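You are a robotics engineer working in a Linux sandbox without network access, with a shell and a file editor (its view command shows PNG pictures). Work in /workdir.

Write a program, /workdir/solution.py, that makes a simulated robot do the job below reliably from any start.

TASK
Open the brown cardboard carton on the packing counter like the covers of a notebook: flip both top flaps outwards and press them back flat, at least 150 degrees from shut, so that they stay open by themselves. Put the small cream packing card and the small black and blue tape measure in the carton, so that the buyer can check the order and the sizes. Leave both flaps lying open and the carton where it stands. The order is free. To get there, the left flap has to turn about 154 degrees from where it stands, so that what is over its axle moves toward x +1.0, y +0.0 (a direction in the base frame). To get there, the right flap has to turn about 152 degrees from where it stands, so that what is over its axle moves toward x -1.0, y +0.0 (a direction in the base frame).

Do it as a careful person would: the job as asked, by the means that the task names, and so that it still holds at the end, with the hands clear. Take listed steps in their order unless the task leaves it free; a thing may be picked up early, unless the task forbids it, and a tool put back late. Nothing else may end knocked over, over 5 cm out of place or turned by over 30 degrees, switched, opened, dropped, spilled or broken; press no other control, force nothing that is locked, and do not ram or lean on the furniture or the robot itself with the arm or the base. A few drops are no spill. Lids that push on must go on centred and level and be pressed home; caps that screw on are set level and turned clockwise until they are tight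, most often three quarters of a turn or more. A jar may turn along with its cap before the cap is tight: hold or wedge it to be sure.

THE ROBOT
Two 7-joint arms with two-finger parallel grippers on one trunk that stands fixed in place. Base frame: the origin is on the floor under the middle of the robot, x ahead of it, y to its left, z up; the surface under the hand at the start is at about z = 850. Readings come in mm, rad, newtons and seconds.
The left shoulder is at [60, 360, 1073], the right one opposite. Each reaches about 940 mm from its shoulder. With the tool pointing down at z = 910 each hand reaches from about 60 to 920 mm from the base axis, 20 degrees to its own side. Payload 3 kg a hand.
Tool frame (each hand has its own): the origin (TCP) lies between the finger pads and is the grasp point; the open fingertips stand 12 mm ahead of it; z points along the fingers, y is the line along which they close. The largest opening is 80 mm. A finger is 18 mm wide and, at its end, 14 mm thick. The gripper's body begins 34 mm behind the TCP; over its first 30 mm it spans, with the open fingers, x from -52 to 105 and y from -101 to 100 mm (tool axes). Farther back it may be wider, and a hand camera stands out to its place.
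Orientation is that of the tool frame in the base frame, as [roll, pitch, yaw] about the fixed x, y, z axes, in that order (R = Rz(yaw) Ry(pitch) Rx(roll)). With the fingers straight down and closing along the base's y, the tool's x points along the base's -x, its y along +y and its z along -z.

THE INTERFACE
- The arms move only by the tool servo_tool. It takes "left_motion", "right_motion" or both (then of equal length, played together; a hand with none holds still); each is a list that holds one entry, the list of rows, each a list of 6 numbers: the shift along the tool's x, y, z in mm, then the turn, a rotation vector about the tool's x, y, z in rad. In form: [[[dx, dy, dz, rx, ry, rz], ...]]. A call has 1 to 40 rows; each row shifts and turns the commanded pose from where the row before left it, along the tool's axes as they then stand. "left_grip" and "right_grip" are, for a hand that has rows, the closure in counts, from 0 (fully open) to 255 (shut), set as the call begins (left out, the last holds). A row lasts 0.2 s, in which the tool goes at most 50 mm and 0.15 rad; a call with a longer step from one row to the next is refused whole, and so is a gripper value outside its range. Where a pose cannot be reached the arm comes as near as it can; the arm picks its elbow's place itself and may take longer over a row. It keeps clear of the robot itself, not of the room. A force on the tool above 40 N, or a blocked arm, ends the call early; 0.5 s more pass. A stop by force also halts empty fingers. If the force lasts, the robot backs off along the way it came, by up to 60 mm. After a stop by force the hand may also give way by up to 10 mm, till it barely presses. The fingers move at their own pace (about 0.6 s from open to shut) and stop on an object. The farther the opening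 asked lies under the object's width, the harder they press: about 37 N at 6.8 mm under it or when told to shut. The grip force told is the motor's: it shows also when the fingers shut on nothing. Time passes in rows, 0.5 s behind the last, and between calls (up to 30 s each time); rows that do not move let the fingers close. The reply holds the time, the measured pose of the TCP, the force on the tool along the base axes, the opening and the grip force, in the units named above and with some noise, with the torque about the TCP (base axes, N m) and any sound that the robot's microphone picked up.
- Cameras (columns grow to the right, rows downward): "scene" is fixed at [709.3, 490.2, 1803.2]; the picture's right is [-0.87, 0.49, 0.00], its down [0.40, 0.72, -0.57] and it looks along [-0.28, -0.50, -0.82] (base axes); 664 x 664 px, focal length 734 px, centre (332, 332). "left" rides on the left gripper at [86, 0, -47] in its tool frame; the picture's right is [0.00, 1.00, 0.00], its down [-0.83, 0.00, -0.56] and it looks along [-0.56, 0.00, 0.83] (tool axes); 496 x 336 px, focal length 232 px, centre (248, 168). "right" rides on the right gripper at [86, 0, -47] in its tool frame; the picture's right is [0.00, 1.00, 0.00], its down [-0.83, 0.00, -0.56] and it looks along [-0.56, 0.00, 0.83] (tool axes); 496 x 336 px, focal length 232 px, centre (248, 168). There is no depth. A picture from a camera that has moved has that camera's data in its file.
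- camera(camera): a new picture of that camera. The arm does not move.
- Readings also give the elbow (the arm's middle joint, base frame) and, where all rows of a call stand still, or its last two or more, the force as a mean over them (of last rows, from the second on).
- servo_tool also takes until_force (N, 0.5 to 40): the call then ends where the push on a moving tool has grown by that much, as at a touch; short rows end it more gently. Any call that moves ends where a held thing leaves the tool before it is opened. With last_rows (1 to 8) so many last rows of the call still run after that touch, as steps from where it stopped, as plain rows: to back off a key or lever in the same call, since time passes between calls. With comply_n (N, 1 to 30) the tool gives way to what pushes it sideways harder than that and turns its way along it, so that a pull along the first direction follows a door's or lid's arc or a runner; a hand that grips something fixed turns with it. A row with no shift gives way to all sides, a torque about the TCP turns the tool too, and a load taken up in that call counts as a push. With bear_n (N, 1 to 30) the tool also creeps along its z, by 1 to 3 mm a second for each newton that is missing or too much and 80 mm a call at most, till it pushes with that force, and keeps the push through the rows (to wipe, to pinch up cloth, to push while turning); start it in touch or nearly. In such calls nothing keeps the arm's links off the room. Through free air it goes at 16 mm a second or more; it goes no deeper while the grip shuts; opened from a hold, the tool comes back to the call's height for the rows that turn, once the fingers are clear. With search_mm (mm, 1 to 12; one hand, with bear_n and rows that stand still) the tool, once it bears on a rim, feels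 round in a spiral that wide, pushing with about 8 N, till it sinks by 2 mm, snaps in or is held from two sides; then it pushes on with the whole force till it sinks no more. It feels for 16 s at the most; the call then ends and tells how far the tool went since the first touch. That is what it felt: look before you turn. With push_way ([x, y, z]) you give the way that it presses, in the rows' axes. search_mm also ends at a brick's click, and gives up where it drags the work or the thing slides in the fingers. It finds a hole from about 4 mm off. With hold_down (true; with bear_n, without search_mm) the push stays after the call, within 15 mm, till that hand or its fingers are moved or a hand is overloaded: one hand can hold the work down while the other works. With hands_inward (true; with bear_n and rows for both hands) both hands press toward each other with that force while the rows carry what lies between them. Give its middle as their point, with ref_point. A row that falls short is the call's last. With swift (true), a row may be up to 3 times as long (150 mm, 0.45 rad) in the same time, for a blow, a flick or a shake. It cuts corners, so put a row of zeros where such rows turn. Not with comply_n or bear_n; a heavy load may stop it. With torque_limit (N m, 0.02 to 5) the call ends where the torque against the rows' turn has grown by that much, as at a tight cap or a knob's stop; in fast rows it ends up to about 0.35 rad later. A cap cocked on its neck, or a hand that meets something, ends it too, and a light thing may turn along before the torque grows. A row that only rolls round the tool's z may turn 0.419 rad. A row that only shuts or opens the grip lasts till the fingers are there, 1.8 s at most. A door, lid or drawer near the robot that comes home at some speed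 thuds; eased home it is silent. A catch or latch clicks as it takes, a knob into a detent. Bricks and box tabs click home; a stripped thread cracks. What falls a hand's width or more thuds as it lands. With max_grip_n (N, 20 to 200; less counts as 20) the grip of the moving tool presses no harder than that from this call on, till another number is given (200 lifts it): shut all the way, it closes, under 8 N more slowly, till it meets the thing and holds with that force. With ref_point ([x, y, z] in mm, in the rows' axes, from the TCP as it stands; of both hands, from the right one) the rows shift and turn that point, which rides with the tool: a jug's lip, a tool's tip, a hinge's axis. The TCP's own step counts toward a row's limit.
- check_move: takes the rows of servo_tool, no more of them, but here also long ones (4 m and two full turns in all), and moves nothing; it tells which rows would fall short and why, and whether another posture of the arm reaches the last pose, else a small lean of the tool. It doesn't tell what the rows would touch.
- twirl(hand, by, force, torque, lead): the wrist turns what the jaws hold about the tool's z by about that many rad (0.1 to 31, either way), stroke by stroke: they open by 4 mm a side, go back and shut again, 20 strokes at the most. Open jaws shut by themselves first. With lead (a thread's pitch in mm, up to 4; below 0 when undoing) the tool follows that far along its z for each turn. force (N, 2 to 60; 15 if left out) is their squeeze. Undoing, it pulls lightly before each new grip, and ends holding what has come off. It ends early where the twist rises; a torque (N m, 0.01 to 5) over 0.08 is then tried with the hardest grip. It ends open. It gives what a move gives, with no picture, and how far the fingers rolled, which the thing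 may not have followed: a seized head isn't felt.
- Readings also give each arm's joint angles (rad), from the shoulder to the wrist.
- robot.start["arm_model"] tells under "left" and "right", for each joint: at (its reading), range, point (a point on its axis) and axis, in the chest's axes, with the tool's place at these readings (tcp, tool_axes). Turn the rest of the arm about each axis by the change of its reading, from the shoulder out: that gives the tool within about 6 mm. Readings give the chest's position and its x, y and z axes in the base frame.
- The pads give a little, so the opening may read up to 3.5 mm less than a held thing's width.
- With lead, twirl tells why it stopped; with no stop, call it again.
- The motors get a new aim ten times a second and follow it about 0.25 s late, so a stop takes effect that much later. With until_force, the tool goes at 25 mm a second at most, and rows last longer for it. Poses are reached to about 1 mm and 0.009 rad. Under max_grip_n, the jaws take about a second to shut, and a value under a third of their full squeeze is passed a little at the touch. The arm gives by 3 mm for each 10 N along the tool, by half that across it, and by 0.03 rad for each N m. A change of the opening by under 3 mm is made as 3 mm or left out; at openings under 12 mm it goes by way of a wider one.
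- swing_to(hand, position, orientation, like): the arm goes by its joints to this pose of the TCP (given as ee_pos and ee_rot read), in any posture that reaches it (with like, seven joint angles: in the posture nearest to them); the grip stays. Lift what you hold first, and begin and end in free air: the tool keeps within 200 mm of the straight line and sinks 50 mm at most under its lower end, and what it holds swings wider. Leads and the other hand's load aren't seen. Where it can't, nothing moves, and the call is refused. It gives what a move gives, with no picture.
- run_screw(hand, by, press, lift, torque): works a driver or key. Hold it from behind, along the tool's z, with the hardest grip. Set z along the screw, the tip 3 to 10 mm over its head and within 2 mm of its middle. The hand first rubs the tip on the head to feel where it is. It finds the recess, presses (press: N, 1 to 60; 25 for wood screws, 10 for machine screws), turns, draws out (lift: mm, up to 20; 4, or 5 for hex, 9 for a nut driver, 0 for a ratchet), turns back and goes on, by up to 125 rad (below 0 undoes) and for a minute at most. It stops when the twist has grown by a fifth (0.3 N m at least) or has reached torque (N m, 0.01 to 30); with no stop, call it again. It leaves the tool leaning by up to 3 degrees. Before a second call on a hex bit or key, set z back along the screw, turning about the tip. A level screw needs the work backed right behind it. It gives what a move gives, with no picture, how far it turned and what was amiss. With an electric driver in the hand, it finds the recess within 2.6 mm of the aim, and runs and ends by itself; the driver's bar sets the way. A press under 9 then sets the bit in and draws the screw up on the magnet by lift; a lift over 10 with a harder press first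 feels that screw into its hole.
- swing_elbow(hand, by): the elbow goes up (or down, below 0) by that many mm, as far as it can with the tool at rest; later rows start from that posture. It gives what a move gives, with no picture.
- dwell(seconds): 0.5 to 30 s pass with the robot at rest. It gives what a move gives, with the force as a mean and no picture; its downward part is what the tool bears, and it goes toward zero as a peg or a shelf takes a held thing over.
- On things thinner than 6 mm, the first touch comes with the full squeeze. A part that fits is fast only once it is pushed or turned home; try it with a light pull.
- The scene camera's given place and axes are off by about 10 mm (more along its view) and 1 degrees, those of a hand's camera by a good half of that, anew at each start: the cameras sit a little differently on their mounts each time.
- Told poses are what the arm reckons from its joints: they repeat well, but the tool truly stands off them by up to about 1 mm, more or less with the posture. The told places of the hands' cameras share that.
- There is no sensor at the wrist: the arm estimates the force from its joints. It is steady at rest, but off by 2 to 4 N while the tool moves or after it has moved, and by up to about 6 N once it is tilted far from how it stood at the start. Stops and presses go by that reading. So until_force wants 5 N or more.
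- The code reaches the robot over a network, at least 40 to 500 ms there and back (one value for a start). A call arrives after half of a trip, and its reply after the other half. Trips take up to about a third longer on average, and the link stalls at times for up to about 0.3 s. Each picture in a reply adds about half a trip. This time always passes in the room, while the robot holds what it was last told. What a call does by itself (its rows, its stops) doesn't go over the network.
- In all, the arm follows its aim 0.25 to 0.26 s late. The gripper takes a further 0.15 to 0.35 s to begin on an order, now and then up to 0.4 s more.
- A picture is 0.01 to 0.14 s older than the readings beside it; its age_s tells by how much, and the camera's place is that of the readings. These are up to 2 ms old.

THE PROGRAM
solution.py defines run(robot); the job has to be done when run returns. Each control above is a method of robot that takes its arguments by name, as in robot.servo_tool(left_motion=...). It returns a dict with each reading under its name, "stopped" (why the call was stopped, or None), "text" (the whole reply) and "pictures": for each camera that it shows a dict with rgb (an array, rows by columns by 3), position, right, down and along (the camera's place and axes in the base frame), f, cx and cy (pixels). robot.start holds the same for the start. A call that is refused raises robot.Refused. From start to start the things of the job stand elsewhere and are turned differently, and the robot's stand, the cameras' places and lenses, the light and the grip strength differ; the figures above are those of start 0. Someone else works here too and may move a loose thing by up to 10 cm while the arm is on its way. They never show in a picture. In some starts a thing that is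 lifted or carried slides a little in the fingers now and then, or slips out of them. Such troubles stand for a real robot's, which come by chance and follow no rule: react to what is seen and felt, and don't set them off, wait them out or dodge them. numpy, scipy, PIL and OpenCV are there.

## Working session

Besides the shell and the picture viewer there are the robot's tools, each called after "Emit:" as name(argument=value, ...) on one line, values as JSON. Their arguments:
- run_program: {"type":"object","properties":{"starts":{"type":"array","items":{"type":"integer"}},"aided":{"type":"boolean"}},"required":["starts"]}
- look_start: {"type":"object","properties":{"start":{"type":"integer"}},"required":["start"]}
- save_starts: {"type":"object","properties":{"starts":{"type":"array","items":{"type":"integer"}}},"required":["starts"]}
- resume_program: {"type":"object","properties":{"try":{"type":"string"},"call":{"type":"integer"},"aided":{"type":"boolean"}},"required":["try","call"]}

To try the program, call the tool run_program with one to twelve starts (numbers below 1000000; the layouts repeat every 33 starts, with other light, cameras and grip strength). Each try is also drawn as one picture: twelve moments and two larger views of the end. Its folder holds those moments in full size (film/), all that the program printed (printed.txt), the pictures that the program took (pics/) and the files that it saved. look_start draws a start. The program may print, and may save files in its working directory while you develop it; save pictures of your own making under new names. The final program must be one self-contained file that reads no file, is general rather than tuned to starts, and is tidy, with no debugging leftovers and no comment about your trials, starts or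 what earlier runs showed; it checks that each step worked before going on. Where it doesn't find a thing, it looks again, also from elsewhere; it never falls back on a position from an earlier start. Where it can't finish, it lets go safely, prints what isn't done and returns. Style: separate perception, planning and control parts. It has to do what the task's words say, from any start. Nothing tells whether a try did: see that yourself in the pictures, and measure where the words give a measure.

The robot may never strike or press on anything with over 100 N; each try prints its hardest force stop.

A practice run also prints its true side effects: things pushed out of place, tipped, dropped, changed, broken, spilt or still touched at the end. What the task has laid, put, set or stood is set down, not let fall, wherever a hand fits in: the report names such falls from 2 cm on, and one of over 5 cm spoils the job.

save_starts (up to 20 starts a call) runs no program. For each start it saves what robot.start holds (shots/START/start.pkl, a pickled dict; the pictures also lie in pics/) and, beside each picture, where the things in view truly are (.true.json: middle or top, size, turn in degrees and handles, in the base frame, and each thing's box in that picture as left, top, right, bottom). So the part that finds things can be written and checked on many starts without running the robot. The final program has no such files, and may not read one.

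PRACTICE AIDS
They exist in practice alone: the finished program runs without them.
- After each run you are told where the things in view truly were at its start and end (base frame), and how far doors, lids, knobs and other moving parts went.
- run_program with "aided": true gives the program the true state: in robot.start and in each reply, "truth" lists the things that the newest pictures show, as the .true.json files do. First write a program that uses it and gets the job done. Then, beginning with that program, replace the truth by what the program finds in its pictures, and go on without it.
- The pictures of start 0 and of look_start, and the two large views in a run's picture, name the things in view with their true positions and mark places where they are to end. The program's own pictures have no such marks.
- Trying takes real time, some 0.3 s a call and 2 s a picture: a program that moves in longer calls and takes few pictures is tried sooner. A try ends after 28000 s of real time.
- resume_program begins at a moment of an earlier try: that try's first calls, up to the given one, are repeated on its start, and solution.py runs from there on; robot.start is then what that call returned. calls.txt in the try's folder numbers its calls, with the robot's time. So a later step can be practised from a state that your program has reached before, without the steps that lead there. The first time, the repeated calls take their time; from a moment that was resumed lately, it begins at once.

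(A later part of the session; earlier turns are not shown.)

Emit:
run_program(starts=[343,331,336,339,349,357], aided=true)

```text
start 343: the program ran to its end; ended at 366 s after 213 calls; force stops 0; side effects: none; picture: runs/087_start343/film.png
truly, at the start (base frame, mm): left flap middle [639.0, 33.0, 952.0], turned to 10.8 degrees (shut 0.0, open 170.0); right flap middle [518.0, 4.0, 954.0], turned to 12.9 degrees (shut 0.0, open 170.0); packing card middle [410.0, -370.0, 850.0], turned -90.0 degrees; unsealed red-marked Brivenn t-shirt carton middle [579.0, 18.0, 895.0], turned -167.0 degrees; tape measure middle [409.0, 377.0, 883.0], turned -135.0 degrees; lid middle [800.0, 150.0, 1060.0], turned -90.0 degrees; bagged t-shirt middle [578.0, 16.0, 917.0]; bagged t-shirt middle [578.0, 19.0, 892.0]; rubber stamp middle [580.0, -280.0, 889.0], turned -90.0 degrees; water bottle middle [800.0, 150.0, 956.0], turned -90.0 degrees; bagged t-shirt middle [579.0, 21.0, 867.0]; tumbler middle [800.0, 270.0, 896.0], turned -90.0 degrees
truly, at the end (base frame, mm): left flap middle [747.0, 58.0, 954.0], turned to 166.9 degrees (shut 0.0, open 170.0); right flap middle [406.0, -22.0, 954.0], turned to 166.9 degrees (shut 0.0, open 170.0); packing card middle [592.0, -147.0, 888.0], turned 13.0 degrees; unsealed red-marked Brivenn t-shirt carton middle [576.0, 18.0, 895.0], turned -167.0 degrees; tape measure middle [539.0, 175.0, 887.0], turned -167.0 degrees; rubber stamp middle [580.0, -280.0, 889.0], turned -90.0 degrees; lid middle [826.0, 154.0, 1060.0], turned -90.0 degrees
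truly, parts that move: left flap turns from 0 (shut) to 170 (open) degrees: 10.8 at the start, 3.1 to 166.9 on the way, 166.9 at the end; right flap turns from 0 (shut) to 170 (open) degrees: 12.9 at the start, 12.9 to 166.9 on the way, 166.9 at the end; cash box key turns from 0 (shut) to 90 (open) degrees: 0 at the start, 0 to 0 on the way, 0 at the end; cash box lid turns from 0 (shut) to 105 (open) degrees: -0 at the start, -0 to -0 on the way, -0 at the end; top packing counter drawer slides from 0 (shut) to 488 (open) mm: 0 at the start, 0 to 0 on the way, 0 at the end
open the far flap: the carton is not where it was
put the tape measure in: toppled for a test
put the card in: the card is not where it was
Done.

start 331: the program ran to its end; ended at 252 s after 164 calls; force stops 0; side effects: none; picture: runs/087_start331/film.png
truly, at the start (base frame, mm): left flap middle [599.0, 110.0, 952.0], turned to 10.8 degrees (shut 0.0, open 170.0); right flap middle [475.0, 102.0, 954.0], turned to 12.9 degrees (shut 0.0, open 170.0); packing card middle [410.0, -320.0, 850.0], turned -90.0 degrees; unsealed red-marked Brivenn t-shirt carton middle [537.0, 106.0, 895.0], turned -176.0 degrees; tape measure middle [332.0, 261.0, 883.0], turned 47.0 degrees; bagged t-shirt middle [535.0, 104.0, 917.0]; bagged t-shirt middle [536.0, 107.0, 892.0]; lid middle [800.0, 200.0, 1060.0], turned -90.0 degrees; water bottle middle [800.0, 200.0, 956.0], turned -90.0 degrees; rubber stamp middle [580.0, -230.0, 889.0], turned -90.0 degrees; tumbler middle [800.0, 320.0, 896.0], turned -90.0 degrees
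truly, at the end (base frame, mm): left flap middle [710.0, 115.0, 952.0], turned to 168.7 degrees (shut 0.0, open 170.0); right flap middle [361.0, 98.0, 955.0], turned to 165.9 degrees (shut 0.0, open 170.0); packing card middle [511.0, -60.0, 888.0], turned 3.0 degrees; unsealed red-marked Brivenn t-shirt carton middle [535.0, 106.0, 895.0], turned -177.0 degrees; tape measure middle [528.0, 267.0, 887.0], turned 3.0 degrees; rubber stamp middle [580.0, -230.0, 889.0], turned -90.0 degrees
truly, parts that move: left flap turns from 0 (shut) to 170 (open) degrees: 10.8 at the start, 10.8 to 168.7 on the way, 168.7 at the end; right flap turns from 0 (shut) to 170 (open) degrees: 12.9 at the start, -0 to 165.9 on the way, 165.9 at the end; cash box key turns from 0 (shut) to 90 (open) degrees: 0 at the start, 0 to 0 on the way, 0 at the end; cash box lid turns from 0 (shut) to 105 (open) degrees: -0 at the start, -0 to -0 on the way, -0 at the end; iron heat dial turns from 0 (shut) to 270 (open) degrees: 0 at the start, 0 to 0 on the way, 0 at the end; top packing counter drawer slides from 0 (shut) to 488 (open) mm: 0 at the start, 0 to 0 on the way, 0 at the end
put the tape measure in: there is no room for the hand, or no arm reaches
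Done.

start 336: the program ran to its end; ended at 393 s after 181 calls; force stops 0; side effects: none; picture: runs/087_start336/film.png
truly, at the start (base frame, mm): left flap middle [645.0, 139.0, 952.0], turned to 10.8 degrees (shut 0.0, open 170.0); right flap middle [615.0, 19.0, 954.0], turned to 12.9 degrees (shut 0.0, open 170.0); packing card middle [510.0, -370.0, 850.0], turned -90.0 degrees; unsealed red-marked Brivenn t-shirt carton middle [630.0, 79.0, 895.0], turned -104.0 degrees; tape measure middle [634.0, 372.0, 883.0], turned 65.0 degrees; bagged t-shirt middle [632.0, 77.0, 917.0]; bagged t-shirt middle [629.0, 78.0, 892.0]; bagged t-shirt middle [627.0, 80.0, 867.0]
truly, at the end (base frame, mm): left flap middle [671.0, 250.0, 954.0], turned to 166.3 degrees (shut 0.0, open 170.0); right flap middle [589.0, -90.0, 953.0], turned to 167.7 degrees (shut 0.0, open 170.0); packing card middle [478.0, 96.0, 890.0], turned 76.0 degrees; unsealed red-marked Brivenn t-shirt carton middle [630.0, 80.0, 895.0], turned -104.0 degrees; tape measure middle [788.0, 43.0, 887.0], turned -104.0 degrees; rubber stamp middle [680.0, -280.0, 889.0], turned -90.0 degrees
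truly, parts that move: left flap turns from 0 (shut) to 170 (open) degrees: 10.8 at the start, 2.9 to 166.3 on the way, 166.3 at the end; right flap turns from 0 (shut) to 170 (open) degrees: 12.9 at the start, 12.9 to 167.7 on the way, 167.7 at the end; cash box key turns from 0 (shut) to 90 (open) degrees: 0 at the start, 0 to 0 on the way, 0 at the end; top packing counter drawer slides from 0 (shut) to 488 (open) mm: 0 at the start, 0 to 0 on the way, 0 at the end; iron heat dial turns from 0 (shut) to 270 (open) degrees: 0 at the start, 0 to 0 on the way, 0 at the end; cash box lid turns from 0 (shut) to 105 (open) degrees: -0 at the start, -0 to -0 on the way, -0 at the end
put the tape measure in: toppled for a test
Done.

start 339: the program ran to its end; ended at 320 s after 184 calls; force stops 0; side effects: none; picture: runs/087_start339/film.png
truly, at the start (base frame, mm): left flap middle [570.0, 160.0, 952.0], turned to 10.8 degrees (shut 0.0, open 170.0); right flap middle [452.0, 120.0, 954.0], turned to 12.9 degrees (shut 0.0, open 170.0); packing card middle [410.0, -270.0, 850.0], turned -90.0 degrees; unsealed red-marked Brivenn t-shirt carton middle [511.0, 140.0, 895.0], turned -161.0 degrees; tape measure middle [523.0, 477.0, 883.0], turned 178.0 degrees; rubber stamp middle [580.0, -180.0, 889.0], turned -90.0 degrees; lid middle [800.0, 250.0, 1060.0], turned -90.0 degrees; bagged t-shirt middle [510.0, 138.0, 917.0]; bagged t-shirt middle [510.0, 140.0, 892.0]; ink pad middle [760.0, -170.0, 858.0], turned -90.0 degrees; iron plug middle [885.0, 590.0, 1050.0], turned -90.0 degrees
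truly, at the end (base frame, mm): left flap middle [680.0, 197.0, 954.0], turned to 167.0 degrees (shut 0.0, open 170.0); right flap middle [348.0, 85.0, 951.0], turned to 169.6 degrees (shut 0.0, open 170.0); packing card middle [593.0, -7.0, 888.0], turned 19.0 degrees; unsealed red-marked Brivenn t-shirt carton middle [514.0, 141.0, 895.0], turned -161.0 degrees; tape measure middle [462.0, 298.0, 887.0], turned -161.0 degrees; rubber stamp middle [580.0, -180.0, 889.0], turned -90.0 degrees
truly, parts that move: left flap turns from 0 (shut) to 170 (open) degrees: 10.8 at the start, 2.7 to 167 on the way, 167 at the end; right flap turns from 0 (shut) to 170 (open) degrees: 12.9 at the start, 12.9 to 169.6 on the way, 169.6 at the end; cash box key turns from 0 (shut) to 90 (open) degrees: 0 at the start, 0 to 0 on the way, 0 at the end; cash box lid turns from 0 (shut) to 105 (open) degrees: -0 at the start, -0 to -0 on the way, -0 at the end; top packing counter drawer slides from 0 (shut) to 488 (open) mm: 0 at the start, 0 to 0 on the way, 0 at the end; iron heat dial turns from 0 (shut) to 270 (open) degrees: 0 at the start, 0 to 0 on the way, 0 at the end
put the tape measure in: toppled for a test
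Done.

start 349: the program ran to its end; ended at 352 s after 185 calls; force stops 0; side effects: none; picture: runs/087_start349/film.png
truly, at the start (base frame, mm): left flap middle [754.0, 123.0, 952.0], turned to 10.8 degrees (shut 0.0, open 170.0); right flap middle [633.0, 95.0, 954.0], turned to 12.9 degrees (shut 0.0, open 170.0); packing card middle [560.0, -320.0, 850.0], turned -90.0 degrees; unsealed red-marked Brivenn t-shirt carton middle [694.0, 109.0, 895.0], turned -167.0 degrees; tape measure middle [519.0, 442.0, 883.0], turned -16.0 degrees; rubber stamp middle [730.0, -230.0, 889.0], turned -90.0 degrees; bagged t-shirt middle [693.0, 107.0, 917.0]; bagged t-shirt middle [693.0, 110.0, 892.0]
truly, at the end (base frame, mm): left flap middle [863.0, 151.0, 952.0], turned to 169.2 degrees (shut 0.0, open 170.0); right flap middle [523.0, 66.0, 951.0], turned to 170.0 degrees (shut 0.0, open 170.0); packing card middle [733.0, -52.0, 888.0], turned 14.0 degrees; unsealed red-marked Brivenn t-shirt carton middle [693.0, 109.0, 895.0], turned -166.0 degrees; tape measure middle [655.0, 267.0, 887.0], turned 15.0 degrees
truly, parts that move: left flap turns from 0 (shut) to 170 (open) degrees: 10.8 at the start, 10.8 to 169.2 on the way, 169.2 at the end; right flap turns from 0 (shut) to 170 (open) degrees: 12.9 at the start, -0 to 170 on the way, 170 at the end; top packing counter drawer slides from 0 (shut) to 488 (open) mm: 0 at the start, 0 to 0 on the way, 0 at the end; cash box key turns from 0 (shut) to 90 (open) degrees: 0 at the start, 0 to 0 on the way, 0 at the end; cash box lid turns from 0 (shut) to 105 (open) degrees: -0 at the start, -0 to -0 on the way, -0 at the end
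put the tape measure in: toppled for a test
Done.

start 357: the program ran to its end; ended at 412 s after 188 calls; force stops 1, the hardest at 42 N; side effects: none; picture: runs/087_start357/film.png
truly, at the start (base frame, mm): left flap middle [715.0, -52.0, 952.0], turned to 10.8 degrees (shut 0.0, open 170.0); right flap middle [592.0, -34.0, 954.0], turned to 12.9 degrees (shut 0.0, open 170.0); packing card middle [460.0, -420.0, 850.0], turned -90.0 degrees; unsealed red-marked Brivenn t-shirt carton middle [654.0, -43.0, 895.0], turned 172.0 degrees; tape measure middle [563.0, 256.0, 883.0], turned -66.0 degrees; rubber stamp middle [630.0, -330.0, 889.0], turned -90.0 degrees; lid middle [850.0, 100.0, 1060.0], turned -90.0 degrees; cash box key middle [706.0, -559.0, 886.0], turned to 0.0 degrees (shut 0.0, open 90.0); bagged t-shirt middle [652.0, -45.0, 917.0]; cash box lid middle [791.0, -560.0, 913.0], turned to -0.0 degrees (shut 0.0, open 105.0); ink pad middle [810.0, -320.0, 858.0], turned -90.0 degrees; bagged t-shirt middle [653.0, -42.0, 892.0]; calculator middle [470.0, -620.0, 860.0], turned -98.0 degrees; cash box middle [790.0, -560.0, 880.0], turned 90.0 degrees; bagged t-shirt middle [655.0, -40.0, 867.0]; water bottle middle [850.0, 100.0, 956.0], turned -90.0 degrees
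truly, at the end (base frame, mm): left flap middle [826.0, -71.0, 952.0], turned to 168.4 degrees (shut 0.0, open 170.0); right flap middle [481.0, -16.0, 956.0], turned to 165.3 degrees (shut 0.0, open 170.0); packing card middle [635.0, -208.0, 888.0], turned -9.0 degrees; unsealed red-marked Brivenn t-shirt carton middle [653.0, -43.0, 895.0], turned 171.0 degrees; tape measure middle [679.0, 116.0, 887.0], turned 171.0 degrees; lid middle [856.0, 145.0, 1060.0], turned -90.0 degrees; rubber stamp middle [630.0, -330.0, 889.0], turned -90.0 degrees
truly, parts that move: left flap turns from 0 (shut) to 170 (open) degrees: 10.8 at the start, 10.8 to 168.4 on the way, 168.4 at the end; right flap turns from 0 (shut) to 170 (open) degrees: 12.9 at the start, -0 to 165.3 on the way, 165.3 at the end; cash box key turns from 0 (shut) to 90 (open) degrees: 0 at the start, 0 to 0 on the way, 0 at the end; cash box lid turns from 0 (shut) to 105 (open) degrees: -0 at the start, -0 to -0 on the way, -0 at the end; top packing counter drawer slides from 0 (shut) to 488 (open) mm: 0 at the start, 0 to 0 on the way, 0 at the end
put the tape measure in: stopped in row 10 (left hand): the force on the tool passed its limit at 42 N (the readings are from after the stop); the commanded pose is now the measured one
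stand back: it has slipped out of the fingers
put the tape measure in: it has slipped out of the fingers
Done.
```

```bash
cd /workdir; cat dev/mk.sh; cat dev/tl.sh; ls; wc -l dev/src/*.py; sh dev/tl.sh 087_start357 | head -60
```

```text
cd /workdir; cat dev/src/*.py > solution.py; [ "$1" = clean ] || cat dev/debug.py >> solution.py; python3 -c "import ast;ast.parse(open('solution.py').read())"; wc -l solution.py
sed -n '/^put_tape/,$p' /workdir/runs/$1/log.txt | awk '/^put_card|^open_flap|^take_stock/{s=1} /^put_tape/{s=0} !s || /find_tape/' | grep -v -E "find_card|find_bottle|find_carton|take_stock" | sed -E 's/ q \[.*\] ez [0-9.]+//; s/stopped in row/STOP/; s/\((left|right) hand\): //; s/  +/ /g' | cut -c1-125 | uniq -w 7 -c | sed -E 's/^ +1 //'
dev
pics
runs
shots
solution.py
start0
   342 dev/src/00_head.py
   156 dev/src/10_view.py
   373 dev/src/11_things.py
    97 dev/src/12_room.py
   605 dev/src/20_plan.py
   122 dev/src/30_control.py
   376 dev/src/40_job.py
  2071 total
put_tape
 plan left [541.4 246.4 937. ] z [0.19, -0.38, -0.91] cost 390 room 12 open 80 3.1s
 #76 202.0 l 14 [541.3 247. 936.8] F [-0.5, 0.2, -0.4] w 79.8 
 [25] find_tape 1 [554.4 218.2 866. ] 29 False err [ 0.4 0.2 0. -1. ] 0.1s
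 plan left [539. 246. 937.] z [0.21, -0.37, -0.91] cost 389 room 12 open 80 3.0s
 #79 205.4 l 1 [538.7 246.1 937. ] F [-1.6, 0.1, 0.1] w 79.8 
 #80 209.4 l 6 [553.8 217.4 869.2] F [-0.9, -1.7, 0.6] w 79.8 
 [26] find_tape 1 [553.9 218.6 866. ] 26 False err [-0.1 0.6 0. -4. ] 0.1s
 #82 212.7 l 3 [553.9 217.5 869.3] F [-0.8, -1.7, 0.6] w 71.8 
 plan left [554.4 218.2 881. ] z [0.21, -0.37, -0.91] cost 0 room 12 open 80 1.1s
 #84 215.4 l 6 [539.1 246.5 936.3] F [-0.6, 1.3, 2.4] w 7.0 STOP 6 the held thing left the tool; the commanded pose is now th
 SETBACK it has slipped out of the fingers
 #85 217.7 l 7 [ 534.7 254.1 1014.6] F [-2.0, -0.7, 0.9] w 0.0 
 #87 221.1 l 10 [ 530.4 254.8 1297.2] F [0.2, 0.3, 1.2] w 0.0 
 [28] find_tape 2 [561.5 228.1 866. ] 30 False err [ 2.5 -0.9 0. -3.9] 0.2s
put_tape
 plan left [545.6 255.5 937. ] z [0.21, -0.37, -0.91] cost 391 room 12 open 80 2.7s
 #91 228.3 l 14 [545. 255.5 936.4] F [-1.5, -0.5, 1.3] w 80.0 
 [31] find_tape 1 [559.6 229.2 866. ] 32 False err [ 0.6 0.2 0. -1.8] 0.1s
 plan left [542.8 256.1 937. ] z [0.23, -0.36, -0.91] cost 391 room 12 open 80 2.3s
 #94 231.3 l 1 [543.1 256.1 937.4] F [-0.8, -0.4, 0.1] w 80.0 
 #95 235.3 l 6 [559.2 229.7 869. ] F [-2.0, -1.3, 1.1] w 80.0 
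 [32] find_tape 1 [558.9 229.2 866. ] 29 False err [-0.1 0.2 0. -5. ] 0.1s
 #97 238.4 l 3 [559.2 229.5 869.1] F [-2.6, -1.6, 0.8] w 71.8 
 plan left [559.6 229.2 881. ] z [0.23, -0.36, -0.91] cost 0 room 12 open 80 1.1s
 #99 241.0 l 6 [542.7 256.3 936.5] F [0.3, 0.0, -0.8] w 71.8 
 plan left [ 614.6 65.1 1032.5] z [0.15, 0.89, -0.42] cost 274 room 8 open 80 1.1s
 #101 247.3 l 24 [ 614.8 64.3 1032.7] F [-3.6, -1.0, 0.8] w 71.8 
 #102 249.8 l 8 [615.2 65.3 997.3] F [-1.7, -0.9, -1.0] w 71.8 
 #103 254.8 l 21 [615.4 65.1 963. ] F [-2.6, -0.1, 3.0] w 71.8 STOP 20 the force on the tool changed by as much as was asked;
 #104 256.6 l 3 [615.3 65. 961.9] F [-2.2, -0.2, 2.5] w 80.0 
 #105 258.6 l 5 [603.5 2.8 992.1] F [-3.1, -0.3, 1.6] w 80.0 
 [33] find_tape 1 [617.3 68.3 962.5] -10 True err [ 0.3 -0.7 0.5 -1.2] 0.0s
 #107 261.7 l 7 [ 601.2 -15.1 1061. ] F [-2.9, -1.3, 2.0] w 80.0 
 #109 266.2 l 14 [ 528.5 252.4 1298.3] F [-1.3, -1.0, 0.9] w 80.0 
 #110 268.5 l 3 [ 528.6 252.3 1298.3] F [-1.3, -1.1, 0.9] w 0.0 
 [35] find_tape 2 [617.4 71.5 962.5] -11 True err [ 0.4 2.5 0.5 -1.6] 0.1s
put_tape
 plan left [ 614.5 56.1 1044.4] z [0.04, 0.2, -0.98] cost 65 room 18 open 80 4.0s
 #114 276.1 l 14 [ 614.6 56.5 1043.1] F [-1.6, -1.2, 1.4] w 80.0 
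 [38] find_tape 1 [617.4 70.5 962.5] -10 True err [ 0.4 1.5 0.5 -0.6] 0.1s
 plan left [ 614.8 55.1 1044.4] z [0.03, 0.21, -0.98] cost 65 room 18 open 80 4.0s
 #117 279.9 l 1 [ 614.6 55.8 1044.3] F [-2.6, -0.1, 2.6] w 80.0 
 #118 283.8 l 5 [617.4 70.3 971. ] F [-1.1, -0.7, 0.3] w 80.0 
 [39] find_tape 1 [618.1 69.2 962.5] -10 True err [ 1.1 0.2 0.5 -1.2] 0.1s
 #120 287.6 l 3 [617.4 70.2 971.3] F [-1.0, -0.7, 0.3] w 70.5 
 plan left [617.4 70.5 983. ] z [0.03, 0.21, -0.98] cost 0 room 18 open 80 0.7s
 #122 290.1 l 6 [ 615.3 55. 1045.2] F [0.0, -1.7, -0.4] w 70.5 
 plan left [ 678.9 112.5 1036. ] z [0.03, 0.21, -0.98] cost 16 room 10 open 80 0.9s
 #124 293.1 l 8 [ 679.1 112.8 1034.8] F [-2.1, -0.7, -1.3] w 70.5 
 #125 298.4 l 22 [679.4 116.8 935.3] F [-1.4, -0.7, -0.6] w 70.5 
 #126 304.0 l 21 [679.2 116.1 897.2] F [-3.0, -1.0, -0.4] w 70.5 STOP 21 the force on the tool changed by as much as was aske
 #127 306.0 l 3 [679.4 116.9 897.3] F [-2.7, -1.1, 1.9] w 80.0 
 #128 308.9 l 10 [ 678.3 111.7 1036.5] F [-2.9, -0.5, -0.2] w 80.0 
 [40] find_tape 1 [679.7 117.4 886.5] -9 True err [ 0.7 1.4 -0.5 -0.2] 0.0s
 #131 313.8 l 14 [ 531.1 255. 1296.6] F [-1.3, -0.1, 0.9] w 80.0 
 #132 315.9 l 3 [ 531.2 255. 1296.6] F [-1.2, -0.1, 1.0] w 0.0 
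```

```bash
cd /workdir; sh dev/tl.sh 087_start331 | head -70
```

```text
put_tape
 plan right [313.5 278.2 962.5] z [0.25, -0.23, -0.94] cost 376 room 29 open 80 10.9s
 #50 79.1 r 18 [313. 277.7 961.5] F [0.6, 0.6, 1.3] w 79.9 
 [13] find_tape 1 [332.7 260.5 883.5] 46 True err [ 0.7 -0.5 0.5 -1.1] 0.1s
 plan right [314.3 278.4 962.5] z [0.25, -0.24, -0.94] cost 377 room 30 open 80 5.1s
 #53 82.7 r 1 [314.8 278.6 963.7] F [-0.2, -0.7, 1.1] w 79.9 
 #54 85.0 l 5 [ 439.1 559.9 1294.9] F [1.4, -0.1, -2.0] w 0.0 
 #55 88.6 r 6 [332.9 260.3 891.9] F [0.9, -0.1, 0.9] w 79.9 
 [14] find_tape 1 [333.9 260.5 883.5] 49 True err [ 1.9 -0.5 0.5 2.1] 0.4s
 #57 91.1 r 3 [332.7 260.4 892.3] F [0.8, -0.3, 0.9] w 71.1 
 plan right [332.7 260.5 904. ] z [0.25, -0.24, -0.94] cost 292 room 8 open 80 1.0s
 #59 93.7 r 8 [347.7 260.6 967. ] F [0.9, -0.4, -2.9] w 71.1 
 plan right [ 590.5 193.1 1041. ] z [0.34, 0.02, -0.94] cost 353 room 40 open 80 1.0s
 #61 97.9 r 17 [ 591.3 193.6 1040. ] F [0.0, 0.3, -2.5] w 71.1 
 #62 99.9 r 7 [ 590.1 193. 1006. ] F [0.5, -1.0, -1.9] w 71.1 
 #63 105.0 r 21 [589.1 193. 970.8] F [0.6, 0.3, 0.2] w 71.1 STOP 21 the force on the tool changed by as much as was asked; th
 #64 106.6 r 3 [589.1 193. 969.5] F [0.0, -0.7, 0.7] w 79.9 
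 #65 108.2 r 5 [ 566.8 191.5 1036.3] F [1.2, 0.0, 0.5] w 79.9 
 [15] find_tape 1 [590.2 193.4 962.5] 93 True err [ 1.2 -0.6 1.5 -1.9] 0.1s
 #68 111.0 l 6 [ 456. 403.3 1293.7] F [-0.4, 0.2, -1.3] w 0.0 
 #70 116.1 r 22 [ 456.5 -190.5 1295.2] F [-0.7, 1.4, 1.0] w 79.9 
 #71 118.1 r 3 [ 456.6 -190.5 1295.1] F [-0.6, 0.8, 0.8] w 0.0 
 [17] find_tape 2 [590.2 193.4 962.5] 93 True err [ 1.2 -0.6 1.5 -1.9] 1.9s
 [22] find_tape 2 [587.2 196.7 962.5] 91 True err [-1.8 2.7 1.5 -2.9] 0.1s
put_tape
 plan left [ 602.7 197. 1044.4] z [-0.21, -0.0, -0.98] cost 91 room 40 open 80 3.1s
 #90 145.4 l 14 [ 603.2 198.1 1042.8] F [0.8, -0.5, -0.7] w 79.9 
 [25] find_tape 1 [587.5 194.5 962.5] 94 True err [-1.5 0.5 1.5 0.1] 0.0s
 plan left [ 603.1 195.6 1044.4] z [-0.21, -0.01, -0.98] cost 93 room 40 open 80 2.8s
 #93 147.7 l 1 [ 603.1 195.9 1044.7] F [0.9, 0.3, 0.8] w 79.9 
 #94 151.2 l 6 [586.7 194.8 971.1] F [1.5, -1.8, 2.1] w 79.9 
 [26] find_tape 1 [587.2 193.2 962.5] 95 True err [-1.8 -0.8 1.5 1.2] 0.0s
 #96 153.4 l 3 [587.3 194.3 971.4] F [0.7, -1.5, 0.9] w 70.0 
 plan left [587.5 194.5 983. ] z [-0.21, -0.01, -0.98] cost 0 room 40 open 80 0.4s
 #98 155.3 l 6 [ 602.7 195.8 1043.7] F [0.4, 0.0, -3.2] w 70.0 
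 plan left [ 527.3 264.1 1036. ] z [-0.01, 0.21, -0.98] cost 32 room 10 open 80 0.4s
 #100 160.0 l 20 [ 527.4 264.5 1036.8] F [-0.5, -1.2, -2.9] w 70.0 
 #101 165.0 l 22 [527.3 269.2 934. ] F [-0.2, -1.8, -1.9] w 70.0 
 #102 169.8 l 21 [527.6 268.5 898.6] F [-0.2, -0.7, -3.1] w 70.0 STOP 21 the force on the tool changed by as much as was aske
 #103 171.3 l 3 [527.6 268.5 898.7] F [0.0, -0.9, -0.3] w 79.9 
 #104 173.9 l 10 [ 525.8 263.6 1035.5] F [1.3, 0.3, -0.2] w 79.9 
 [27] find_tape 1 [527.1 269.1 886.5] 3 True err [-0.9 2.1 -0.5 -0.3] 0.0s
 #107 176.9 l 10 [ 449.8 402. 1294.9] F [1.2, -0.1, -1.4] w 79.9 
 #108 178.9 l 3 [ 449.8 401.8 1295. ] F [1.2, -0.1, -1.2] w 0.0 
```

```bash
cd /workdir; cat dev/topple.py; sed -n '1,140p' runs/087_start357/log.txt | cut -c1-170 | grep -n -i -E "stop|setback|topple|stand back|^put|^open|^move|^take" | head -40; cat runs/087_start357/printed.txt | head -20
```

```text
# ---- dev only: lay the tape measure on its side before it is first taken
_pt=Job.put_tape
def _topple(self,*a,**k):
    if not getattr(self,'toppled',False):
        self.toppled=True; sc=self.scene; t=sc.tape; P=[]
        for half,hand,l0,yw,dx,dy in itertools.product((0,1),HANDS,deg([-15,0,15]),deg([0,50,-50]),(0,40,-40),(0,50)):
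            way=heading(t.yaw+np.pi/2+half*np.pi); g=Pose(at_height(t.middle,TOP+42),leaning(way,l0))
            w2=turn(yw*UP)@way; q=Pose(at_height(t.middle+dx*AHEAD+dy*LEFT,TOP+44),leaning(w2,l0+deg(45)))
            legs=[[g.shifted(-75*g.axes[:,2])],[g],[g.shifted(15*UP),q.shifted(15*UP),q],[q.shifted(-70*q.axes[:,2])]]
            land=q.position-25*w2; free=np.linalg.norm((obstacles(sc,tape=False)-land)[:,:2],axis=1).min()
            cost=15*twist_strain(g,sc.shoulders[hand])+15*twist_strain(q,sc.shoulders[hand])+5*max(0,70-free)+5*max(0,sc.edge+70-land[0])+abs(dx)*.2+dy*.2+10*abs(yw)
            if cost<200: P.append(Plan(hand,legs,WIDE,cost,clearance(sc,obstacles(sc,tape=False),[p for l in legs for p in l],WIDE)))
        p,r=self.choose(P); A=self.arms; A.move(p.hand,r,opening=WIDE); A.move(p.hand,p.legs[1],SLOW); A.grip(p.hand,SHUT); A.move(p.hand,p.legs[2],SLOW); A.grip(p.hand,WIDE); A.move(p.hand,p.legs[3],SLOW)
        sc.unseen.add('tape'); raise Setback('toppled for a test')
    return _pt(self,*a,**k)
Job.put_tape=_topple
15:      #25  74.6 l 8 [ 858.5  143.9 1056.6] F [-1.3, -1.5, -0.9] w 30.8 q [-0.   0.7  0.2  1.4 -1.2 -0.1 -2.1] ez 1258.0 stopped in row 8 (left hand): the force on the too
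21:take_stock
26:open_flap 1
39:take_stock
44:open_flap -1
57:take_stock
66:      #68 185.1 l 10 [526.3 256.1 907.9] F [-2.6, 0.6, 3.4] w 64.0 q [-0.1  0.6  0.1  1.7  0.3  1.8  0.4] ez 1282.0 stopped in row 10 (left hand): the force on the tool p
68:      #71 192.7 l 18 [ 531.5  254.2 1297. ] F [-2.0, 0.1, 1.8] w 37.2 q [-0.  -0.2  0.2  1.7  0.1  1.6 -0.8] ez 1399.0 stopped in row 18 (left hand): the held thing left 
70:take_stock
75:put_tape
85:      #84 215.4 l 6 [539.1 246.5 936.3] F [-0.6, 1.3, 2.4] w 7.0 q [ 0.1 -0.   0.1  2.5  0.8  0.4 -1.6] ez 1389.9 stopped in row 6 (left hand): the held thing left the to
86:  SETBACK it has slipped out of the fingers
89:take_stock
94:put_tape
108:      #103 254.8 l 21 [615.4  65.1 963. ] F [-2.6, -0.1, 3.0] w 71.8 q [ 0.5  0.8  0.4  1.4 -1.1  1.9 -0.7] ez 1238.2 stopped in row 20 (left hand): the force on the tool
115:take_stock
120:put_tape
134:      #126 304.0 l 21 [679.2 116.1 897.2] F [-3.0, -1.0, -0.4] w 70.5 q [ 0.2  0.6  0.3  1.7 -0.5  1.  -1. ] ez 1288.0 stopped in row 21 (left hand): the force on the too
140:take_stock
put the tape measure in: stopped in row 10 (left hand): the force on the tool passed its limit at 42 N (the readings are from after the stop); the commanded pose is now the measured one
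stand back: it has slipped out of the fingers
put the tape measure in: it has slipped out of the fingers
Done.
```

```bash
cd /workdir; cat dev/src/00_head.py dev/src/10_view.py
```

```text
"""Open the carton and put the tape measure and the packing card in it.

A flap is hooked with the shut fingers and swung over; if the water bottle stands in its way, that
is first stood a little aside. The tape measure and the card are stood in the two free ends of the
carton, between the shirts and the wall. If an open flap would cover the tape measure, it waits on
the shirts till that flap is open. The card is slid part way over the counter's edge and taken by
its faces. After each step the hands stand back and look, and what they see decides the next step.

Units are mm, rad and N, in the robot's base frame unless said otherwise.
"""
import copy
import itertools
from collections import Counter
from contextlib import contextmanager, suppress
from dataclasses import dataclass, replace
from functools import cache, partial
from typing import NamedTuple

import cv2
import numpy as np
from scipy import ndimage
from scipy.optimize import least_squares
from scipy.spatial import cKDTree
from scipy.spatial.transform import Rotation

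deg = np.radians
AHEAD, LEFT, UP = np.eye(3)
CIRCLE = np.array([(np.cos(angle), np.sin(angle), 0.0) for angle in np.arange(16) * np.pi / 8])
HANDS = ("left", "right")
OTHER = {"left": "right", "right": "left"}
SAME_PLACE = 9.0                            # how far apart two sightings of a thing that has not moved may be

# The counter and the things of the job.
TOP = 850.0
HANDLE_DEPTH, HANDLE_TOP = 40.0, TOP - 48   # the cupboard handles below the counter's edge
HALF_WIDTH, HALF_LENGTH = 118.5, 185.0      # the carton, across and along its hinges
FLOOR, SHIRTS, RIM, HINGE = TOP + 3, TOP + 79, TOP + 89, TOP + 91
SHIRTS_HALF_WIDTH, SHIRTS_HALF_LENGTH = 108.0, 138.0
END_PLACE = 163.0                           # along the carton: amid the free end between the shirts and the wall
FLAP_WIDTH, FLAP_HALF_LENGTH, BOARD = 114.0, 183.0, 3.0
FLAP_FLAT = deg(166)                        # where a flap is left
FLAP_OPEN = deg(157)                        # the 150 degrees asked for, and a margin for measuring
CARD_LENGTH, CARD_WIDTH = 127.0, 76.0
TAPE_LENGTH, TAPE_THICKNESS, TAPE_HEIGHT = 72.0, 32.0, 67.0
BOTTLE_RADIUS, BOTTLE_SHOULDER = 32.0, TOP + 155
CAP_RADIUS, CAP_FOOT, CAP_TOP = 16.0, TOP + 197, TOP + 216

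# The hand, in its tool frame.
SHUT, AJAR, WIDE = 0.0, 13.0, 80.0
TIP, FINGER_HALF_WIDTH = 12.0, 9.0
CAMERA_PLACE = np.array([86.0, 0.0, -47.0])
CAMERA_PITCH = deg(34.3)
CAMERA_AXES = np.array([[0.0, -np.cos(CAMERA_PITCH), -np.sin(CAMERA_PITCH)],
                        [1.0, 0.0, 0.0],
                        [0.0, -np.sin(CAMERA_PITCH), np.cos(CAMERA_PITCH)]])
PADS = (np.array([9.0, 0.0, -2.6]) - CAMERA_PLACE) @ CAMERA_AXES    # their middle as the camera sees it, in its axes


class Setback(Exception):
    """A step did not work out; the job takes stock and goes on from what it then sees."""


class Lost(Setback):
    """The fingers hold nothing."""


# ======================================================================================
# Geometry
# ======================================================================================

def unit(vector):
    return vector / np.linalg.norm(vector, axis=-1, keepdims=True)


def heading(yaw):
    return np.array([np.cos(yaw), np.sin(yaw), 0.0])


def folded(yaw):
    """The same line's direction, within a quarter turn of 0."""
    return (yaw + np.pi / 2) % np.pi - np.pi / 2


def yaw_between(a, b):
    """The turn about the upright from one direction to another, seen from above."""
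    return np.arctan2(np.cross(a, b)[2], a[:2] @ b[:2])


def turn(rotation_vector):
    return Rotation.from_rotvec(rotation_vector).as_matrix()


def frame(z, x):
    """The axes whose z is given and whose x is as near to the given one as it can be."""
    z = unit(z)
    x = unit(x - z * (x @ z))
    return np.column_stack([x, np.cross(z, x), z])


def at_height(point, z):
    return np.array([point[0], point[1], z])


def rectangle(middle, half_a, half_b):
    return np.array([middle + i * half_a + j * half_b for i, j in ((-1, -1), (1, -1), (1, 1), (-1, 1))])


def patch(corners, pitch=10.0):
    """A grid of points on a parallelogram."""
    side_a, side_b = corners[1] - corners[0], corners[3] - corners[0]
    a, b = (np.linspace(0, 1, int(np.linalg.norm(side) / pitch) + 2) for side in (side_a, side_b))
    return (corners[0] + a[:, None, None] * side_a + b[None, :, None] * side_b).reshape(-1, 3)


class Pose(NamedTuple):
    position: np.ndarray
    axes: np.ndarray

    def shifted(self, shift):
        return Pose(self.position + shift, self.axes)

    def carried(self, thing, goal):
        """This pose, moved along with a thing that goes to its goal."""
        rotation = goal.axes @ thing.axes.T
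        return Pose(goal.middle + rotation @ (self.position - thing.middle), rotation @ self.axes)

    def local(self, points):
        return (points - self.position) @ self.axes

    def placed(self, points):
        return self.position + points @ self.axes.T

    def turn_to(self, other):
        """The rotation vector, in this pose's axes, that leads to the other's axes."""
        return Rotation.from_matrix(self.axes.T @ other.axes).as_rotvec()

    def distance(self, other):
        """A measure in mm of both shift and turn."""
        return np.linalg.norm(other.position - self.position) + 100 * np.linalg.norm(self.turn_to(other))


def in_steps(path, step, angle):
    """The poses that divide a path into steps no longer than these, without its first."""
    poses = []
    for a, b in zip(path, path[1:]):
        shift, twist = b.position - a.position, a.turn_to(b)
        count = int(max(np.linalg.norm(shift) / step, np.linalg.norm(twist) / angle)) + 1
        poses += [Pose(a.position + shift * part, a.axes @ turn(twist * part))
                  for part in np.arange(1, count + 1) / count]
    return poses


@dataclass(frozen=True)
class Carton:
    """Flap `side` (+1 or -1) has its hinge at side * HALF_WIDTH along `across`."""
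    x: float
    y: float
    yaw: float
    plus_angle: float
    minus_angle: float

    @property
    def middle(self):
        return self.point(0, 0, TOP)

    @property
    def across(self):
        return heading(self.yaw)

    @property
    def along(self):
        return heading(self.yaw + np.pi / 2)

    def point(self, across, along, z):
        return np.array([self.x, self.y, z]) + across * self.across + along * self.along

    def local(self, points):
        """Coordinates across and along, from the middle."""
        return (points - self.middle) @ np.column_stack([self.across, self.along])

    def angle(self, side):
        return self.plus_angle if side > 0 else self.minus_angle

    def with_angle(self, side, angle):
        return replace(self, **{"plus_angle" if side > 0 else "minus_angle": angle})

    def flap(self, side):
        half = FLAP_WIDTH / 2 * (UP * np.sin(self.angle(side)) - side * self.across * np.cos(self.angle(side)))
        return rectangle(self.point(side * HALF_WIDTH, 0, HINGE) + half, half, FLAP_HALF_LENGTH * self.along)

    def bears(self, thing):
        """Whether a thing's middle is over the inside of the carton, or of an open flap."""
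        across, along = self.local(thing.middle)
        width = HALF_WIDTH + FLAP_WIDTH * max(0, -np.cos(self.angle(across)))
        return abs(across) < width and abs(along) < HALF_LENGTH and self.angle(across) > deg(60)

    def holds(self, thing):
        """Whether a thing lies within the walls, with no part of it on a flap."""
        return self.bears(thing) and np.abs(self.local(thing.hull())[:, 0]).max() < HALF_WIDTH + 2

    def sweep_gap(self, point):
        """How far a point is, seen from above, from the carton with its flaps open; below 0 within them."""
        beyond = np.abs(self.local(point)) - [HALF_WIDTH - FLAP_WIDTH * np.cos(FLAP_FLAT), FLAP_HALF_LENGTH]
        return np.linalg.norm(np.maximum(beyond, 0)) + min(beyond.max(), 0)

    def draped(self, points):
        """The points, let down on the shirts or on an open flap."""
        across = self.local(points)[..., :1]
        out, slope = np.abs(across) - HALF_WIDTH, -np.tan(np.where(across > 0, self.plus_angle, self.minus_angle))
        z = np.interp(out, (-5, 0), (SHIRTS, HINGE + BOARD / 2)) + np.maximum(out, 0) * np.clip(slope, 0, 1)
        return np.concatenate([points[..., :2], z], axis=-1)

    def shirts(self):
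        """Points on top of the shirts, short of their rounded ends."""
        halves = SHIRTS_HALF_WIDTH * self.across, (SHIRTS_HALF_LENGTH - 20) * self.along
        return patch(rectangle(self.point(0, 0, SHIRTS), *halves), 20.0)

    def outline(self, z):
        return rectangle(self.point(0, 0, z), HALF_WIDTH * self.across, HALF_LENGTH * self.along)

    def hulls(self):
        return [np.concatenate([self.outline(TOP), self.outline(HINGE)]), self.flap(1), self.flap(-1)]

    def may_hide(self, point, eye):
        """False if both lie beyond the same end or side of the carton."""
        extent, both = self.local(np.concatenate(self.hulls())), self.local(np.array([point, eye]))
        return not np.any((both > extent.max(0)).all(0) | (both < extent.min(0)).all(0))

    def points(self):
        foot, rim = self.outline(TOP), self.outline(RIM)
        faces = [np.array([foot[i - 1], foot[i], rim[i], rim[i - 1]]) for i in range(4)]
        faces += [self.flap(side) + BOARD / 2 * UP for side in (-1, 1)]
        return np.concatenate([patch(face, 12.0) for face in faces])


@dataclass(frozen=True)
class Card:
    """It lies flat at height `level`, or stands on the carton's FLOOR; `yaw` is the direction of its short sides."""
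    x: float
    y: float
    yaw: float
    level: float

    @property
    def middle(self):
        return np.array([self.x, self.y, self.level + 0.5])

    @property
    def axes(self):
        return turn(self.yaw * UP)

    def hull(self, margin=0.0):
        return rectangle(self.middle, (CARD_WIDTH / 2 - margin) * heading(self.yaw),
                         (CARD_LENGTH / 2 - margin) * heading(self.yaw + np.pi / 2))

    def gaps(self, points):
        """How far the points are from the card's outline, seen from above; below 0 within it."""
        local = (points - self.middle) @ self.axes[:, :2]
        return np.max(np.abs(local) - np.array([CARD_WIDTH, CARD_LENGTH]) / 2, axis=1)


@dataclass(frozen=True)
class Tape:
    """The D-shaped case stands on its flat base or lies on a side; `yaw` is the direction of its length."""
    x: float
    y: float
    yaw: float
    level: float
    upright: bool

    @property
    def middle(self):
        return np.array([self.x, self.y, self.level + (TAPE_HEIGHT if self.upright else TAPE_THICKNESS) / 2])

    @property
    def axes(self):
        """Along its length, toward its round top, and along its axle."""
        return turn(self.yaw * UP) @ turn(self.upright * np.pi / 2 * AHEAD)

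    def hull(self):
        case = np.concatenate([CIRCLE[:9], [(-1, -1, 0), (1, -1, 0)]]) * [TAPE_LENGTH / 2 - 1, TAPE_HEIGHT / 2, 0]
        boss = 24 * CIRCLE[::2] + 2.5 * UP
        half = np.concatenate([case, boss]) + (TAPE_THICKNESS / 2 - 1) * UP
        return self.middle + np.concatenate([half, half * [1, 1, -1]]) @ self.axes.T


@dataclass(frozen=True)
class Bottle:
    """The water bottle, which may stand in the way of a flap. It is seen and held by its cap."""
    x: float
    y: float

    @property
    def middle(self):
        return np.array([self.x, self.y, (CAP_FOOT + CAP_TOP) / 2])

    def rings(self, heights):
        radii = np.interp(heights, (BOTTLE_SHOULDER, CAP_FOOT), (BOTTLE_RADIUS, CAP_RADIUS))
        return np.concatenate([at_height(self.middle, z) + radius * CIRCLE for z, radius in zip(heights, radii)])

    def hull(self):
        return self.rings((CAP_FOOT, CAP_TOP))

    def points(self):
        return self.rings(np.linspace(TOP, CAP_TOP, 12))


@dataclass
class Scene:
    """What is known of the room."""
    edge: float
    wall: float
    carton: Carton
    shoulders: dict
    unseen: set                     # the things whose place is None or a guess, till they are seen again
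    clutter: np.ndarray = None      # points in the other things that stand on the counter
    marks: np.ndarray = None        # points where the counter is not bare
    card: Card = None
    tape: Tape = None
    bottle: Bottle = None
    bottle_goal: Bottle = None      # where it has to go, if it stands in the way

    def known(self, name):
        return None if name in self.unseen else getattr(self, name)

    def guess(self, name, thing):
        setattr(self, name, thing)
        self.unseen.add(name)

    def stowed(self, name):
        """Whether a thing has been seen standing in an end of the carton, where it stays."""
        return getattr(self.known(name), "level", None) == FLOOR

    def free_ends(self, name):
        """The ends of the carton that this thing leaves free."""
        taken = np.sign(self.carton.local(self.known(name).middle)[1]) if self.stowed(name) else 0
        return [end for end in (-1, 1) if end != taken]

    def packed(self, name):
        return name not in self.unseen and self.carton.holds(getattr(self, name))


# ======================================================================================
# Perception
# ======================================================================================

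def sample(image, pixels):
    """The image's values at a two-dimensional array of pixels; 0 outside of it."""
    return cv2.remap(image, pixels.astype(np.float32), None, cv2.INTER_LINEAR)


def ramp(value, low, high):
    return np.clip((value - low) / (high - low), 0.0, 1.0).astype(np.float32)


class Lens(NamedTuple):
    """How a hand camera differs from its data: a shift and a turn in its axes, and its colour cast."""
    mount: np.ndarray = np.zeros(6)
    tint: np.ndarray = np.ones(3)


class View:
    """A hand camera's picture, with its colours scaled so that the counter's white is (1, 1, 1)."""

    def __init__(self, picture, hand, opening, lens):
        self.rgb = cv2.GaussianBlur(np.asarray(picture["rgb"], np.float32), (0, 0), 0.7)
        self.hand, self.opening, self.focal = hand, opening, float(picture["f"])
        self.middle = np.array([picture["cx"], picture["cy"]]) - 0.5
        told_axes = np.column_stack([picture[name] for name in ("right", "down", "along")])
        self.told = Pose(np.array(picture["position"], float), Rotation.from_matrix(told_axes).as_matrix())
        self.clear = self._clear_of_fingers(opening)
        self.pale = self.rgb[(self.rgb.min(2) > np.maximum(0.7 * self.rgb.max(2), 70)) & (self.clear > 0)]
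        self.white = np.percentile(self.pale.max(1), 60) if len(self.pale) > 3000 else 220.0
        self.mount(lens.mount)
        self.balance(lens.tint)

    def mount(self, mount):
        self.position = self.told.position + self.told.axes @ mount[:3]
        self.axes = self.told.axes @ turn(mount[3:])

    def balance(self, tint):
        self.colour = (self.rgb / (self.white * tint)).astype(np.float32)

    def _clear_of_fingers(self, opening):
        """1 where the picture shows the room, 0 where it may show the hand's own fingers."""
        clear = np.ones(self.rgb.shape[:2], np.float32)
        for side in (-1, 1):
            corners = np.array([(x, side * (opening / 2 + y), z) for x in (-16, 16)
                                for y, z in ((-8, 17), (22, 17), (-8, -16), (40, -34), (-2, -34))])
            local = (corners - CAMERA_PLACE) @ CAMERA_AXES
            pixels = self.middle + self.focal * local[:, :2] / local[:, 2:]
            cv2.fillConvexPoly(clear, cv2.convexHull(pixels.astype(np.int32)), 0.0)
        return clear

    def without(self, hulls):
        """The same view, with what these convex bodies cover left out."""
        view = copy.copy(self)
        view.clear = self.clear.copy()
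        for hull in hulls:
            pixels = np.clip(self.project(hull), -1e4, 1e4).astype(np.int32)
            cv2.fillConvexPoly(view.clear, cv2.convexHull(pixels), 0.0)
        return view

    def within(self, pose):
        """The same view, in the frame of a pose."""
        view = copy.copy(self)
        view.position, view.axes = pose.local(self.position), pose.axes.T @ self.axes
        return view

    def project(self, points):
        local = (points - self.position) @ self.axes
        return self.middle + self.focal * local[..., :2] / np.maximum(local[..., 2:], 1.0)

    def rays(self, pixels):
        flat = (pixels - self.middle) / self.focal
        return np.concatenate([flat, np.ones_like(flat[..., :1])], axis=-1) @ self.axes.T

    def on_level(self, pixels, z):
        rays = self.rays(pixels)
        return self.position + rays * (z - self.position[2]) / np.minimum(rays[..., 2:], -0.05)

    def pixels_per_mm(self, point):
        return self.focal / np.linalg.norm(point - self.position)


def colour_cast(views):
    pale = np.concatenate([view.pale[view.pale.max(1) > 0.8 * view.white] for view in views])
    pale = pale[pale.max(1) < 250]
    if len(pale) < 1000:
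        return np.ones(3)
    tint = np.median(pale / pale.max(1, keepdims=True), axis=0)
    return tint / tint.max()


def shared_features(views):
    """For each pair of views: both, and the pixels at which they show the same features."""
    sift = cv2.SIFT_create(contrastThreshold=0.015)
    features = []
    for view in views:
        keys, descriptors = sift.detectAndCompute(view.rgb.mean(2).astype(np.uint8), view.clear.astype(np.uint8))
        if len(keys) > 1:
            features.append((view, np.array([key.pt for key in keys]) - 0.25, descriptors))
    pairs = []
    for (view_a, pixels_a, marks_a), (view_b, pixels_b, marks_b) in itertools.combinations(features, 2):
        matches = cv2.BFMatcher().knnMatch(marks_a, marks_b, k=2)
        good = np.array([(a.queryIdx, a.trainIdx) for a, b in matches if a.distance < 0.75 * b.distance])
        if len(good) and np.linalg.norm(view_a.position - view_b.position) > 40:
            pairs.append((view_a, view_b, pixels_a[good[:, 0]], pixels_b[good[:, 1]]))
    return pairs


def find_pads(views):
    """The pixel amid the dark pads of the shut fingers, which stay put while the room changes; or None."""
    brightest = np.max([view.rgb.mean(2) / view.white for view in views], axis=0)
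    dark = ndimage.binary_opening((brightest < 0.5) & (views[0].clear == 0), iterations=5)
    expected = views[0].project(views[0].told.position + views[0].told.axes @ PADS)
    pixel = np.array(ndimage.center_of_mass(dark)[::-1]) if dark.any() else None
    return pixel if pixel is not None and np.linalg.norm(pixel - expected) < 40 else None


def calibrate(views):
    """Find both hands' lenses, and apply them to the views.

    The rays of shared features have to meet, and the finger pads have to show where they are.
    """
    pairs = shared_features(views)
    shut = [[view for view in views if view.hand == hand and view.opening < 2] for hand in HANDS]
    pads = [(some[0], pixel) for some in shut if len(some) > 2 and (pixel := find_pads(some)) is not None]
    spread = np.array([5.0] * 3 + [deg(0.5)] * 3)

    def mounts(scaled):
        return dict(zip(HANDS, scaled.reshape(2, 6) * spread))

    def misses(scaled):
        for view in views:
            view.mount(mounts(scaled)[view.hand])
        result = [0.5 * scaled]
        for view, pixel in pads:
            result.append(np.tile(0.2 * (view.project(view.told.position + view.told.axes @ PADS) - pixel), 40))
        for a, b, pixels_a, pixels_b in pairs:
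            rays_a, rays_b, base = a.rays(pixels_a), b.rays(pixels_b), b.position - a.position
            plane_a, plane_b = np.cross(base, rays_a), np.cross(base, rays_b)
            slope = np.hypot(np.linalg.norm(plane_a @ b.axes[:, :2], axis=1),
                             np.linalg.norm(plane_b @ a.axes[:, :2], axis=1))
            result.append(a.focal * np.sum(plane_a * rays_b, axis=1) / slope)
        return np.concatenate(result)

    scaled = np.zeros(12)
    for tolerance in (3.0, 1.0, 0.4):
        scaled = least_squares(misses, scaled, loss="cauchy", f_scale=tolerance).x
    lenses = {hand: Lens(mount, colour_cast([view for view in views if view.hand == hand]))
              for hand, mount in mounts(scaled).items()}
    for view in views:
        view.mount(lenses[view.hand].mount)
        view.balance(lenses[view.hand].tint)
    return lenses
```

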